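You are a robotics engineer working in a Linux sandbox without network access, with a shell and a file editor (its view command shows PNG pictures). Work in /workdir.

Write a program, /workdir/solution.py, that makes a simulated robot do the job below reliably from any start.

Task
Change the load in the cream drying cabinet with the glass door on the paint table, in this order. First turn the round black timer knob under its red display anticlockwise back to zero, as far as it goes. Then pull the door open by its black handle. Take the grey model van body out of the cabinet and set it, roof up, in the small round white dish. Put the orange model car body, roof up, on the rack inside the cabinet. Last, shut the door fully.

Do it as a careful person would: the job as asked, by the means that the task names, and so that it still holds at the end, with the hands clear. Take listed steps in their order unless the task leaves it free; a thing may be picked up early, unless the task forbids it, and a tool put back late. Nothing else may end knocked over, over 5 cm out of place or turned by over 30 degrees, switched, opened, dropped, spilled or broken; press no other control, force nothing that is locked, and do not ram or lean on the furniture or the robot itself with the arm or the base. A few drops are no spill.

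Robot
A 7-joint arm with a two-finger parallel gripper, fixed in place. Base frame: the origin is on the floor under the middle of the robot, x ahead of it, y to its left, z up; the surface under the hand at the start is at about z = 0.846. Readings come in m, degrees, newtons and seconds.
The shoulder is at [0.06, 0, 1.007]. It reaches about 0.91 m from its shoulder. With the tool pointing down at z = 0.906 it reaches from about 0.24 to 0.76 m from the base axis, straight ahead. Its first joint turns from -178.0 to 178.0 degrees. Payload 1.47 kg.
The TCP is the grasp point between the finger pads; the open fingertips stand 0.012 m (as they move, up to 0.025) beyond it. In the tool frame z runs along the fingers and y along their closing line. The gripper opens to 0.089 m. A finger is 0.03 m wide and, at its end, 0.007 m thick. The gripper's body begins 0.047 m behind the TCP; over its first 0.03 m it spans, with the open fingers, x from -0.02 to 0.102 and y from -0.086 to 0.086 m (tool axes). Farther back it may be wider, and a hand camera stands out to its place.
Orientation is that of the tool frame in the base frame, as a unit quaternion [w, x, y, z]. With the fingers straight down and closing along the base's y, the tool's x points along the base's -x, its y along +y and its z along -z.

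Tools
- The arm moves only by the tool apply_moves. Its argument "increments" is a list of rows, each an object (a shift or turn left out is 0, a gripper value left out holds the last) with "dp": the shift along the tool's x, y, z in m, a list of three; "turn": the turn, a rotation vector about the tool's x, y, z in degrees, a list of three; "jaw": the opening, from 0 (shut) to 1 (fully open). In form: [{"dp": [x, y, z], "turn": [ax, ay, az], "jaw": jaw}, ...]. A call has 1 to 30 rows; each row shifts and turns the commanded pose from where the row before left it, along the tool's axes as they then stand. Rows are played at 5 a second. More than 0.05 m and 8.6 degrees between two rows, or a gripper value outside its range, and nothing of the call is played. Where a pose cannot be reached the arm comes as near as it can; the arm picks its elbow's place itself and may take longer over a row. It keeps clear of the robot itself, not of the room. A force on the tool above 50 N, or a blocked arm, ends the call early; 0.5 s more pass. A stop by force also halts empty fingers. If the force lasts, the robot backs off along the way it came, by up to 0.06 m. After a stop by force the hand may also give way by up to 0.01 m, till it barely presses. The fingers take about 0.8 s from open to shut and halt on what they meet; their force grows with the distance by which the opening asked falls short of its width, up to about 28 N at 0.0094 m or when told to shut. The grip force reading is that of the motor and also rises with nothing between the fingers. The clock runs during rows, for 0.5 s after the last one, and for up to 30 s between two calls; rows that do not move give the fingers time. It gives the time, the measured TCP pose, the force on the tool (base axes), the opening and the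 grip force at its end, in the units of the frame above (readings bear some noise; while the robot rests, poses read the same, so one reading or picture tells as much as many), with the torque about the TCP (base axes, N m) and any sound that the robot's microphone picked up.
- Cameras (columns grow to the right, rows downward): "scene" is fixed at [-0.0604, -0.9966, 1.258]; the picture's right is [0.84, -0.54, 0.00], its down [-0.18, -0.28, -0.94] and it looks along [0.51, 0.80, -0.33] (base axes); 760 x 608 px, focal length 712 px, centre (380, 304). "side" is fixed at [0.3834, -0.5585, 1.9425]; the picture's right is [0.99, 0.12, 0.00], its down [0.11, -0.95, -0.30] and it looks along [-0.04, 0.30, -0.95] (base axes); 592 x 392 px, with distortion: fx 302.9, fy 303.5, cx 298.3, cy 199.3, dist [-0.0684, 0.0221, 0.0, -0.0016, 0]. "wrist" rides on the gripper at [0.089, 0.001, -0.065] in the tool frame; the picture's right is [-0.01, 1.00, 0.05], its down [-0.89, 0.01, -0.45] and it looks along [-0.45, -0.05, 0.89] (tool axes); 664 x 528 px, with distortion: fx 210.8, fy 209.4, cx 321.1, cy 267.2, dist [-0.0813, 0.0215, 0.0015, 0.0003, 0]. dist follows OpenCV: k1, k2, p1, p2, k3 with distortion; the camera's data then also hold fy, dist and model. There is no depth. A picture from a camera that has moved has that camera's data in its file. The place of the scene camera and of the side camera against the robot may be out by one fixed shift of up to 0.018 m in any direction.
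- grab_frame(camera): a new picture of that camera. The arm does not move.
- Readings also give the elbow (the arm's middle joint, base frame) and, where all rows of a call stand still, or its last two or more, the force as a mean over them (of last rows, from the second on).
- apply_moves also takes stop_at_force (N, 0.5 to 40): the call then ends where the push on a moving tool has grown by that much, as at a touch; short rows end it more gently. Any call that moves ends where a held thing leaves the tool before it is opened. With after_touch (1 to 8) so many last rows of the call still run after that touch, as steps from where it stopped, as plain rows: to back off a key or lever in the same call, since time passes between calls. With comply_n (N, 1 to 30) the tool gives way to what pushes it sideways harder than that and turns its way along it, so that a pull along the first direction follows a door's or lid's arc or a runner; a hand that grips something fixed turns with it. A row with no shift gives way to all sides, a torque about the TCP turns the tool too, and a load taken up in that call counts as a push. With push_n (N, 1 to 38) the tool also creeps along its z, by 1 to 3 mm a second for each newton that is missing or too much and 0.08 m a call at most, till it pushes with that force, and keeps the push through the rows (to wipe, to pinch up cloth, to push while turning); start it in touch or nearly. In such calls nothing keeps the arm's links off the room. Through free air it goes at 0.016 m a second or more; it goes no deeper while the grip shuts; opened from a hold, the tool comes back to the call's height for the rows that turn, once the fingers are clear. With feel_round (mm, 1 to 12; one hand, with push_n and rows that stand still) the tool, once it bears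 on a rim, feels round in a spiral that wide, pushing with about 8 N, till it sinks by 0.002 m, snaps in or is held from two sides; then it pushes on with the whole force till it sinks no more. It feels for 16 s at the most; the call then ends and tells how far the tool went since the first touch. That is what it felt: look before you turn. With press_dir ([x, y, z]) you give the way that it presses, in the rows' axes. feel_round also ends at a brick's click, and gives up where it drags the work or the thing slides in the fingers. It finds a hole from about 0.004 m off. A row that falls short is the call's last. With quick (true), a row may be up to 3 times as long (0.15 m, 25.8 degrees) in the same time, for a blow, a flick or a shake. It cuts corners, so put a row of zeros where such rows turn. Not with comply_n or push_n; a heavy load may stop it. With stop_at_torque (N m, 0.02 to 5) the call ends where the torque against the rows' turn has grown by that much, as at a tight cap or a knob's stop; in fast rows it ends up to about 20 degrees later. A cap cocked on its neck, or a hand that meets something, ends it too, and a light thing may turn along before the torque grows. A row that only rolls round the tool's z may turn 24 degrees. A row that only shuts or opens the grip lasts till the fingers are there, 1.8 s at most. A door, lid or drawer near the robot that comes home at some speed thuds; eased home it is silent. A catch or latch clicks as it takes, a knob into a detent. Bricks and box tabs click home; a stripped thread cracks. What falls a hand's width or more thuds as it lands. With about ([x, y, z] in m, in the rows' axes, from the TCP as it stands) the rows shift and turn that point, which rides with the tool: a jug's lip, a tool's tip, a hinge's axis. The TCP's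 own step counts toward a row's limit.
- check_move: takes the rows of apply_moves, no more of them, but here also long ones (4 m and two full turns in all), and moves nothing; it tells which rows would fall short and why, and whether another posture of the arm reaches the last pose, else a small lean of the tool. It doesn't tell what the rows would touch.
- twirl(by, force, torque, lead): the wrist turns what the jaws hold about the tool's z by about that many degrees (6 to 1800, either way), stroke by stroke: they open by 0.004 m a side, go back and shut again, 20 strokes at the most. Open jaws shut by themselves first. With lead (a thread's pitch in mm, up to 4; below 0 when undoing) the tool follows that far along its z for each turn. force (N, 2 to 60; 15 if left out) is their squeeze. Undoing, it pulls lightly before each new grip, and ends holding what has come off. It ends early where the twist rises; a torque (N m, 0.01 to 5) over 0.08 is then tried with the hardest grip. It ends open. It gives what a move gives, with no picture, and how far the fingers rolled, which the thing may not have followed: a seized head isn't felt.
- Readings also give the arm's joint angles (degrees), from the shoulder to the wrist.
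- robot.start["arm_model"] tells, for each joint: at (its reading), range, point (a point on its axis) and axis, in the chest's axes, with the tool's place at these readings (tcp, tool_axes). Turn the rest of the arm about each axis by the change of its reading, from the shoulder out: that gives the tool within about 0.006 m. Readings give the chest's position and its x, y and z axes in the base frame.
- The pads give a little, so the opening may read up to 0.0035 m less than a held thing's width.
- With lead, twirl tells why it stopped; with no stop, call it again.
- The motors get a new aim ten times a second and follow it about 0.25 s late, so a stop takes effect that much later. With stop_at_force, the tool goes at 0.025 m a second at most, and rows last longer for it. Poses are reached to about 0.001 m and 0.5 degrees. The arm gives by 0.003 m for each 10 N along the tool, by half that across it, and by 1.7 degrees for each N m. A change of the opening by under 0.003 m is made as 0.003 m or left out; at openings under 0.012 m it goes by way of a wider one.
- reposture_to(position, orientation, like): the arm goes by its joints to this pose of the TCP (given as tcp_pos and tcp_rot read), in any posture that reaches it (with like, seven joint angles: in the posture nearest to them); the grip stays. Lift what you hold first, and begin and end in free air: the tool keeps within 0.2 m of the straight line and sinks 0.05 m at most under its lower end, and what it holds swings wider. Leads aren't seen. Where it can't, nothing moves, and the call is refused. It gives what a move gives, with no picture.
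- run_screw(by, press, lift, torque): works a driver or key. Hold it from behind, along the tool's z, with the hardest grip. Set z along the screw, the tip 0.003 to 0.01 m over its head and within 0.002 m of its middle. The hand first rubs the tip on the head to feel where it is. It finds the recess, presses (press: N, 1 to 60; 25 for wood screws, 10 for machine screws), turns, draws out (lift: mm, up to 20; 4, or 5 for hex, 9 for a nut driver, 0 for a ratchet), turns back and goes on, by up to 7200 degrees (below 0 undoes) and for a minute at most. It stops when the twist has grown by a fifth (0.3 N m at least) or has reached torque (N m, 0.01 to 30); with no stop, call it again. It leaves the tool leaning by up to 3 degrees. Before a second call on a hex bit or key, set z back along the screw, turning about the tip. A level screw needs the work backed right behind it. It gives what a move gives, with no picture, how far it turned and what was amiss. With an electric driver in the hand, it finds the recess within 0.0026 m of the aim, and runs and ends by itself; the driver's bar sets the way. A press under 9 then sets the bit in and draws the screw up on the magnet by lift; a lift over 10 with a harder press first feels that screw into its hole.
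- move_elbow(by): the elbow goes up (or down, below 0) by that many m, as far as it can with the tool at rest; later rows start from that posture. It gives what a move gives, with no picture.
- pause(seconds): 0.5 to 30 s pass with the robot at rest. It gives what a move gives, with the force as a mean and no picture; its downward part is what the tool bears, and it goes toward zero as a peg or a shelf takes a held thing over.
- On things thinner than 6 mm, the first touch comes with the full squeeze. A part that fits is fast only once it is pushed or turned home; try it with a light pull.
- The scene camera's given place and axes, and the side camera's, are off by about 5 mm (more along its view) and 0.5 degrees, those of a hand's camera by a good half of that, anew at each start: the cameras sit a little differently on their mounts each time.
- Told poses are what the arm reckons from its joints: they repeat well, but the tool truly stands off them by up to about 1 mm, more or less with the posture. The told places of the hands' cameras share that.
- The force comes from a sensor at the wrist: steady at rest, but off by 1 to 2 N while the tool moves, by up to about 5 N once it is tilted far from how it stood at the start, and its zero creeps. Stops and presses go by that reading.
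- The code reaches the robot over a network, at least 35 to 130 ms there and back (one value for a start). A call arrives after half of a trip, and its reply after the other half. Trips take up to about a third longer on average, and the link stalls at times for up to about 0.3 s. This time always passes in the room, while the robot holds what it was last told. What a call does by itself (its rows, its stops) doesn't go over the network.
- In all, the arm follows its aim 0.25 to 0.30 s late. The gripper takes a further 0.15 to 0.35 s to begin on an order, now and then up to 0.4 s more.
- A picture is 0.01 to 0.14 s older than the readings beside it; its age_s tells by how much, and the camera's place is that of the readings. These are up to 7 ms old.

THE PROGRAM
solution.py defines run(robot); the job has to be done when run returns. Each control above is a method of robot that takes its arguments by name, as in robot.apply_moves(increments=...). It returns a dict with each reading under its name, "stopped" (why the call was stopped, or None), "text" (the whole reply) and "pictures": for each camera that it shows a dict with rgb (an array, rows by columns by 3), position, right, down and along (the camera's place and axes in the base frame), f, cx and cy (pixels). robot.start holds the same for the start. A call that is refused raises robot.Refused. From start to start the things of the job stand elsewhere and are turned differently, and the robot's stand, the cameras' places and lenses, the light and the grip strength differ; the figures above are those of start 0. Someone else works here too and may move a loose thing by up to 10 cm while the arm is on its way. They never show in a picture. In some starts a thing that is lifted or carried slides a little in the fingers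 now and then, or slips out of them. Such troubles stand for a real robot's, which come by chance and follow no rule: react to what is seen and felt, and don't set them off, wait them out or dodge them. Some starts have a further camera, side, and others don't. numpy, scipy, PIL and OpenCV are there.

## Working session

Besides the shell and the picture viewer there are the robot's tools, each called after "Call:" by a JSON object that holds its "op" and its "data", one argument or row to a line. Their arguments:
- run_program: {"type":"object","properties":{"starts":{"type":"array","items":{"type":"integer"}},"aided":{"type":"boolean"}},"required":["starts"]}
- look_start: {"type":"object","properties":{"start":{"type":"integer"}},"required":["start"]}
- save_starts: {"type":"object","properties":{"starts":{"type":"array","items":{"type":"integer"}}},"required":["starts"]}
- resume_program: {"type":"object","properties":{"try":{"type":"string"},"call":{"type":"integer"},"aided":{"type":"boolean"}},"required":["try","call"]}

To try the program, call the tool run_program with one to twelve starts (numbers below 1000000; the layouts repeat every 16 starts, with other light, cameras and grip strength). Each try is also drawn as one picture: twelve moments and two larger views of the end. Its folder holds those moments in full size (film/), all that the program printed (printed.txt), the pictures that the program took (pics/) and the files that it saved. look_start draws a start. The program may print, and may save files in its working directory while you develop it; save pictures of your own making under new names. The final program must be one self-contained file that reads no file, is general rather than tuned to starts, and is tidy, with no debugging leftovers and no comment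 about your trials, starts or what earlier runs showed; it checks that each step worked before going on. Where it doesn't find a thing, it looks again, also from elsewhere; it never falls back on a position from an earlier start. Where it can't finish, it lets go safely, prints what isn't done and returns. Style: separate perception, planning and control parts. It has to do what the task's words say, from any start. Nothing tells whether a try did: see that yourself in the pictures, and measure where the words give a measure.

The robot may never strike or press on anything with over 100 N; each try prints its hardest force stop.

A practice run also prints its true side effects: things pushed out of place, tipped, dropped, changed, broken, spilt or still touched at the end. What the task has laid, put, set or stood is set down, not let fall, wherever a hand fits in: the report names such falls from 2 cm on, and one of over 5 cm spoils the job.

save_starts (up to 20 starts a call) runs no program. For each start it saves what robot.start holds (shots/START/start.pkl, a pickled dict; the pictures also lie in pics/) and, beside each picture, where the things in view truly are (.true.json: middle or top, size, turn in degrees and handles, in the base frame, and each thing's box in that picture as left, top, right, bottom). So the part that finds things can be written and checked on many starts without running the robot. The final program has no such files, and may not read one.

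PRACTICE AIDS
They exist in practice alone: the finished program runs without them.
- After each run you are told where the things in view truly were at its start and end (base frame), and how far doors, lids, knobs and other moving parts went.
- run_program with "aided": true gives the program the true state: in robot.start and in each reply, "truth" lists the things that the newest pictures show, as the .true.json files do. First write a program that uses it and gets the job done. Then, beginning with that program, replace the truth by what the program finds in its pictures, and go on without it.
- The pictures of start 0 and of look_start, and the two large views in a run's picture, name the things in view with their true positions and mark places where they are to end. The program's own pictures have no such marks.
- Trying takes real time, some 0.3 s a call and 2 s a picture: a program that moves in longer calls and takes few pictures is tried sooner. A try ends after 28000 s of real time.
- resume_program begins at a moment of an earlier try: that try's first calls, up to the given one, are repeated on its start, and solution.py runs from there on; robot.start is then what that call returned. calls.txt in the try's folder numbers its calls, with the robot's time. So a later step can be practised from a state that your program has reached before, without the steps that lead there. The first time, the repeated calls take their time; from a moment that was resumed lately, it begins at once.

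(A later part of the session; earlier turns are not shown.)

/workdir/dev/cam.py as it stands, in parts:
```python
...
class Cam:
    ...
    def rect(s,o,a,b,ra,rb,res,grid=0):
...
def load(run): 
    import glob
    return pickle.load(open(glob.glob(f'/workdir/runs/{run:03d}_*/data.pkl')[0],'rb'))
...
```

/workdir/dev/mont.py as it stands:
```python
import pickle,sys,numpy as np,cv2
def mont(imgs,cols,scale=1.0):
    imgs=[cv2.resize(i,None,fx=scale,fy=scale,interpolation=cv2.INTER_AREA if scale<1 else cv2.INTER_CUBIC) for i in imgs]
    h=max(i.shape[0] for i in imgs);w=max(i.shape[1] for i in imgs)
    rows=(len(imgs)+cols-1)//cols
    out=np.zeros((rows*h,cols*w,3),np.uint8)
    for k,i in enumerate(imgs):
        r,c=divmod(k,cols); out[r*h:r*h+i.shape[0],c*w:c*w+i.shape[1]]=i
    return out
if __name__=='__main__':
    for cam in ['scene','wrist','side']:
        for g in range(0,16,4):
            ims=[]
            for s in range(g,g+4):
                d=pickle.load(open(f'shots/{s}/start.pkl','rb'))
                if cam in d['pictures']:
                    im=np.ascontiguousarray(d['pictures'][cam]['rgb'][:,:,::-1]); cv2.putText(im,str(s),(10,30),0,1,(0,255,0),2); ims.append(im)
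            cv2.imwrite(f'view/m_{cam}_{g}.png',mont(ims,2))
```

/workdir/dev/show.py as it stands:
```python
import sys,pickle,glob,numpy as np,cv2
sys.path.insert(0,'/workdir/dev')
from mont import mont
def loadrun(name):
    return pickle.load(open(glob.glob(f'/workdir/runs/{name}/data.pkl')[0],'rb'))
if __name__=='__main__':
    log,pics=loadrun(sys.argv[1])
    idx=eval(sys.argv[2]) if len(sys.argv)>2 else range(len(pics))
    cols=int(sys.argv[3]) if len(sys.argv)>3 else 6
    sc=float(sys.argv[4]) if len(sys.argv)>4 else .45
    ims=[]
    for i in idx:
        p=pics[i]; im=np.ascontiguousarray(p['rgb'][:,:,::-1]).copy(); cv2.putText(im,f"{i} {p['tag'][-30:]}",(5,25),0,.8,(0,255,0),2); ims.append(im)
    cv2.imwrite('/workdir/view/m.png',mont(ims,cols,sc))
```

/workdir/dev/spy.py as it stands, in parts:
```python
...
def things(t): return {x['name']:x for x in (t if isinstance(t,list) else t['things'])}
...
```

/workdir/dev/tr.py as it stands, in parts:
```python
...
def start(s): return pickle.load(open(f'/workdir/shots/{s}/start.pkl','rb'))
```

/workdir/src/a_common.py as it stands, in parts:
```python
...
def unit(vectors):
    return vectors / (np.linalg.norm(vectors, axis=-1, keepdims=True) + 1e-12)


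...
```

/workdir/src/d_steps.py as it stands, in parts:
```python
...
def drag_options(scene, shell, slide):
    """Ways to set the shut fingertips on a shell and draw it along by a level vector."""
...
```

Call:
{"op": "resume_program", "data": {
  "try": "runs/007_start109",
  "call": 79,
  "aided": true
}}

```text
start 109: the program ran to its end; ended at 176 s after 22 calls; force stops 0; side effects: none; picture: runs/012_start109/film.png
truly, at the start (base frame, m): drying cabinet timer middle [0.283, -0.604, 0.963], turned to 60.0 degrees (shut 0.0, open 100.0); drying cabinet door middle [0.399, -0.479, 0.968], turned to 11.8 degrees (shut 0.0, open 110.0); primed van body shell middle [0.42, -0.56, 0.931], turned -52.0 degrees; decal dish middle [0.021, -0.554, 0.858], turned -108.0 degrees; wagon body shell middle [0.068, -0.414, 0.852], turned 37.0 degrees; drying cabinet rack top [0.474, -0.581, 0.917], turned -142.0 degrees; drying cabinet start button middle [0.274, -0.62, 0.893], slid to -0.0 (shut 0.0, open 0.002); drying cabinet middle [0.455, -0.621, 0.96], turned -142.0 degrees; bare race car body shell middle [0.533, -0.103, 0.85], turned -32.0 degrees
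truly, at the end (base frame, m): drying cabinet timer middle [0.283, -0.604, 0.963], turned to 0.2 degrees (shut 0.0, open 100.0); drying cabinet door middle [0.432, -0.317, 0.968], turned to 92.2 degrees (shut 0.0, open 110.0); primed van body shell middle [0.395, -0.618, 0.931], turned -52.0 degrees; decal dish middle [0.021, -0.554, 0.858], turned -108.0 degrees; wagon body shell middle [0.068, -0.414, 0.852], turned 37.0 degrees; drying cabinet rack top [0.474, -0.581, 0.917], turned -142.0 degrees; drying cabinet start button middle [0.274, -0.62, 0.893], slid to -0.0 (shut 0.0, open 0.002); drying cabinet middle [0.455, -0.621, 0.96], turned -142.0 degrees; drying cabinet cord middle [0.446, -0.815, 0.963]; tank relief valve middle [0.695, -0.336, 0.915], slid to -0.0 (shut 0.0, open 0.008); drying cabinet plug middle [0.455, -0.832, 1.143], turned -142.0 degrees; ultrasonic bath middle [0.159, -0.827, 0.915], turned -142.0 degrees; bare race car body shell middle [0.533, -0.103, 0.85], turned -32.0 degrees; ultrasonic start button middle [0.062, -0.791, 0.888], slid to -0.0 (shut 0.0, open 0.002); paint jar middle [0.576, -0.695, 1.29], turned -168.0 degrees
truly, parts that move: drying cabinet timer turns from 0 (shut) to 100 (open) degrees: 60 at the start, 0.2 to 60 on the way, 0.2 at the end; drying cabinet door turns from 0 (shut) to 110 (open) degrees: 11.8 at the start, 11.8 to 92.2 on the way, 92.2 at the end; drying cabinet start button slides from 0 (shut) to 2 (open) mm: -0 at the start, -0 to -0 on the way, -0 at the end; tank relief valve slides from 0 (shut) to 8 (open) mm: -0 at the start, -0 to -0 on the way, -0 at the end; ultrasonic start button slides from 0 (shut) to 2 (open) mm: -0 at the start, -0 to -0 on the way, -0 at the end
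[0.0768 0.0852 0.1295] [-0.7  0.7  0.6] None ([0.075, 0.069, 0.088], 0, 0)
  #8 stopped in row 11: the force on the tool changed by as much as was ask  
[0.0768 0.0853 0.1206] [-0.8  0.5  1. ] None ([0.076, 0.07, 0.088], 0, 0)
[0.0722 0.0949 0.1206] [-0.5  0.4  0.9] None ([0.072, 0.078, 0.088], 0, 0)
[0.0685 0.1042 0.1208] [-0.5  0.5  0.2] None ([0.071, 0.079, 0.088], 0, 0)
[0.0639 0.1137 0.1211] [-0.8  0.5  0.4] None ([0.071, 0.079, 0.088], 0, 0)
[0.0601 0.123  0.1204] [-0.6  0.6  0.5] None ([0.071, 0.079, 0.088], 0, 0)
[0.056  0.1322 0.121 ] [-0.5  0.4  0.2] None ([0.071, 0.079, 0.088], 0, 0)
[-0.0745  0.1328  0.1296] [-0.6  0.6  0.4] None ([0.071, 0.079, 0.088], 0, 0)
```

```bash
cd /workdir
python3 - <<'EOF'
import sys; sys.path.insert(0,'dev')
from cam import Cam
for f in ['src/a_common.py','dev/spy.py']: exec(open('/workdir/'+f).read())
from show import *
ims=[]
def crop(p,name,r=.05,out=300):
    T=things(p['truth'])
    if name not in T: return
    c=Cam(p); x=np.array(T[name]['centre']); s=unit(x-c.p); a=unit(np.cross(s,[0,0,1])); b=np.cross(s,a)
    im=c.rect(x,a,b,(-r,r),(-r*.8,r*.8),2*r/out); im=np.clip(im*(200/np.percentile(im,97)),0,255).astype(np.uint8); ims.append(im)
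for run,idx in (('012_start109',(0,5,7)),('007_start109',(12,13,15,16)),('007_start97',(12,13,14,15,17,18)),('007_start104',(12,13,17,18)),('007_start108',(20,))):
    log,pics=loadrun(run)
    for i in idx: crop(pics[i],'primed van body shell')
for run,idx in (('007_start108',(21,22,25,26,27)),('006_start0',(11,18,19,20,24,25)),('007_start103',(20,21,22))):
    log,pics=loadrun(run)
    for i in idx: crop(pics[i],'wagon body shell')
cv2.imwrite('view/m.png',mont(ims[:30],6))
EOF
```

```text
(no output)
```

View /workdir/view/m.png

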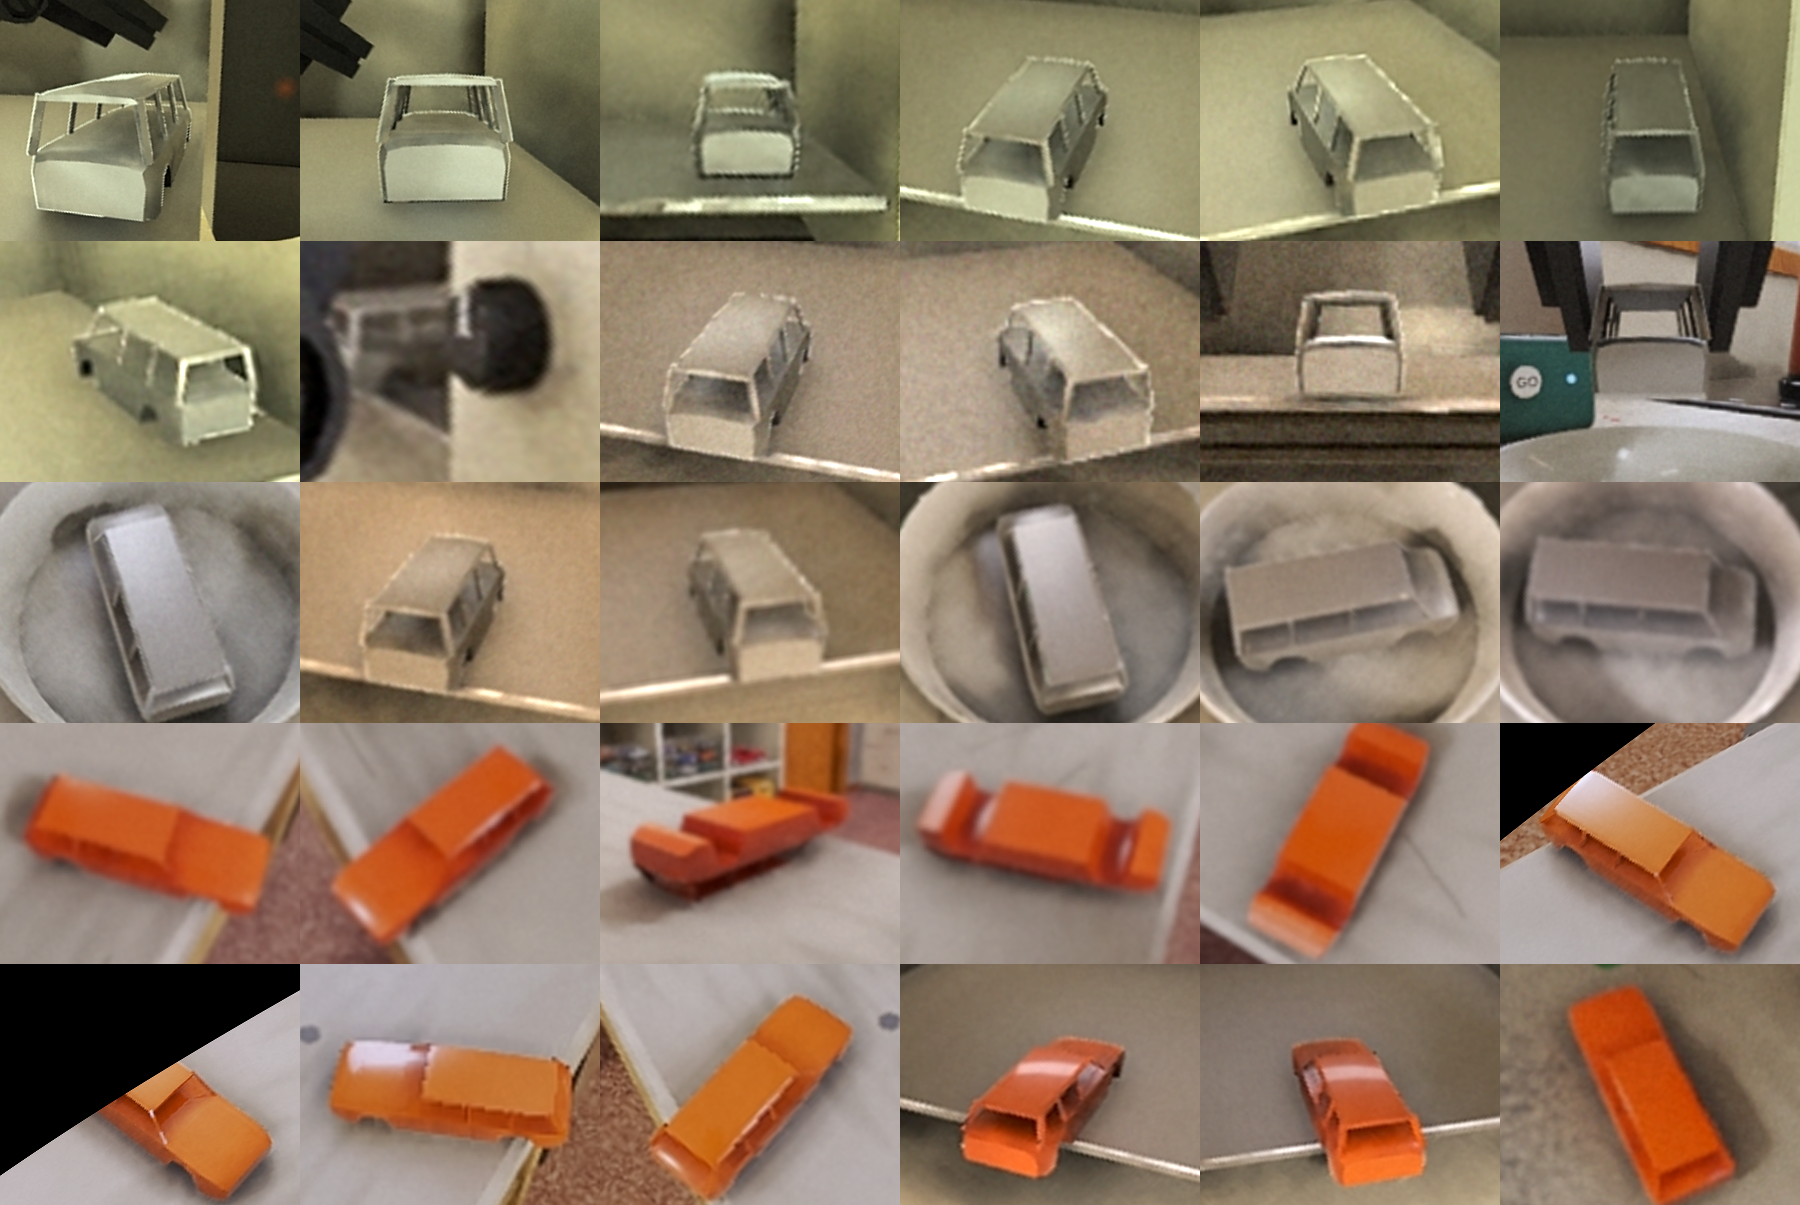

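```bash
cd /workdir && python3 - <<'EOF'
import pickle,glob,numpy as np,collections
c=collections.Counter()
for f in glob.glob('shots/*/start.pkl')+glob.glob('runs/007*/start.pkl'):
    s=pickle.load(open(f,'rb'))
    for k,p in s['pictures'].items(): c[k,p.get('model'),len(p.get('dist',[]))]+=1
    if 'runs' in f: print({k:(p['rgb'].shape[:2],p['f'],np.round(p.get('dist',[0,0])[:2],2).tolist()) for k,p in s['pictures'].items()})
print(c); print(s.keys())
import sys; sys.path.insert(0,'dev')
from show import *
ims=[]
for run,idx in (('007_start109',(0,1,2)),('007_start103',(0,1,2))):
    log,pics=loadrun(run); ims+=[pics[i]['rgb'][:,:,::-1] for i in idx]
cv2.imwrite('view/m.png',mont(ims,3))
EOF
```

```text
{'scene': ((608, 760), 835.2, [0, 0]), 'wrist': ((528, 664), 226.1, [-0.09, 0.03]), 'side': ((392, 592), 335.4, [-0.06, 0.01])}
{'scene': ((608, 760), 835.2, [0, 0]), 'wrist': ((528, 664), 215.8, [-0.07, 0.02]), 'side': ((392, 592), 505.5, [-0.11, 0.04])}
{'scene': ((608, 760), 744.3, [0, 0]), 'wrist': ((528, 664), 241.3, [-0.06, 0.01]), 'side': ((392, 592), 510.6, [-0.13, 0.04])}
{'scene': ((608, 760), 667.6, [0, 0]), 'wrist': ((528, 664), 234.2, [-0.13, 0.04]), 'side': ((392, 592), 495.6, [-0.1, 0.03])}
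{'scene': ((608, 760), 812.7, [0, 0]), 'wrist': ((528, 664), 201.2, [-0.06, 0.02]), 'side': ((392, 592), 351.5, [-0.05, 0.01])}
{'scene': ((608, 760), 835.2, [0, 0]), 'wrist': ((528, 664), 206.8, [-0.09, 0.02]), 'side': ((392, 592), 500.5, [-0.06, 0.01])}
{'scene': ((608, 760), 835.2, [0, 0]), 'wrist': ((528, 664), 234.3, [-0.08, 0.01]), 'side': ((392, 592), 371.0, [-0.05, 0.01])}
{'scene': ((608, 760), 835.2, [0, 0]), 'wrist': ((528, 664), 207.6, [-0.07, 0.01]), 'side': ((392, 592), 416.3, [-0.09, 0.04])}
{'scene': ((608, 760), 741.9, [0, 0]), 'wrist': ((528, 664), 245.3, [-0.1, 0.04]), 'side': ((392, 592), 485.8, [-0.06, 0.02])}
{'scene': ((608, 760), 835.2, [0, 0]), 'wrist': ((528, 664), 224.3, [-0.12, 0.03]), 'side': ((392, 592), 481.0, [-0.05, 0.01])}
Counter({('scene', None, 0): 30, ('wrist', 'radial', 5): 30, ('side', 'radial', 5): 30})
dict_keys(['stopped', 'text', 't', 'tcp_pos', 'tcp_rot', 'contact_force', 'ft_torque', 'grip_width', 'finger_force', 'joint angles', 'elbow', 'chest position', 'chest axes', 'truth', 'pictures', 'arm_model'])
```

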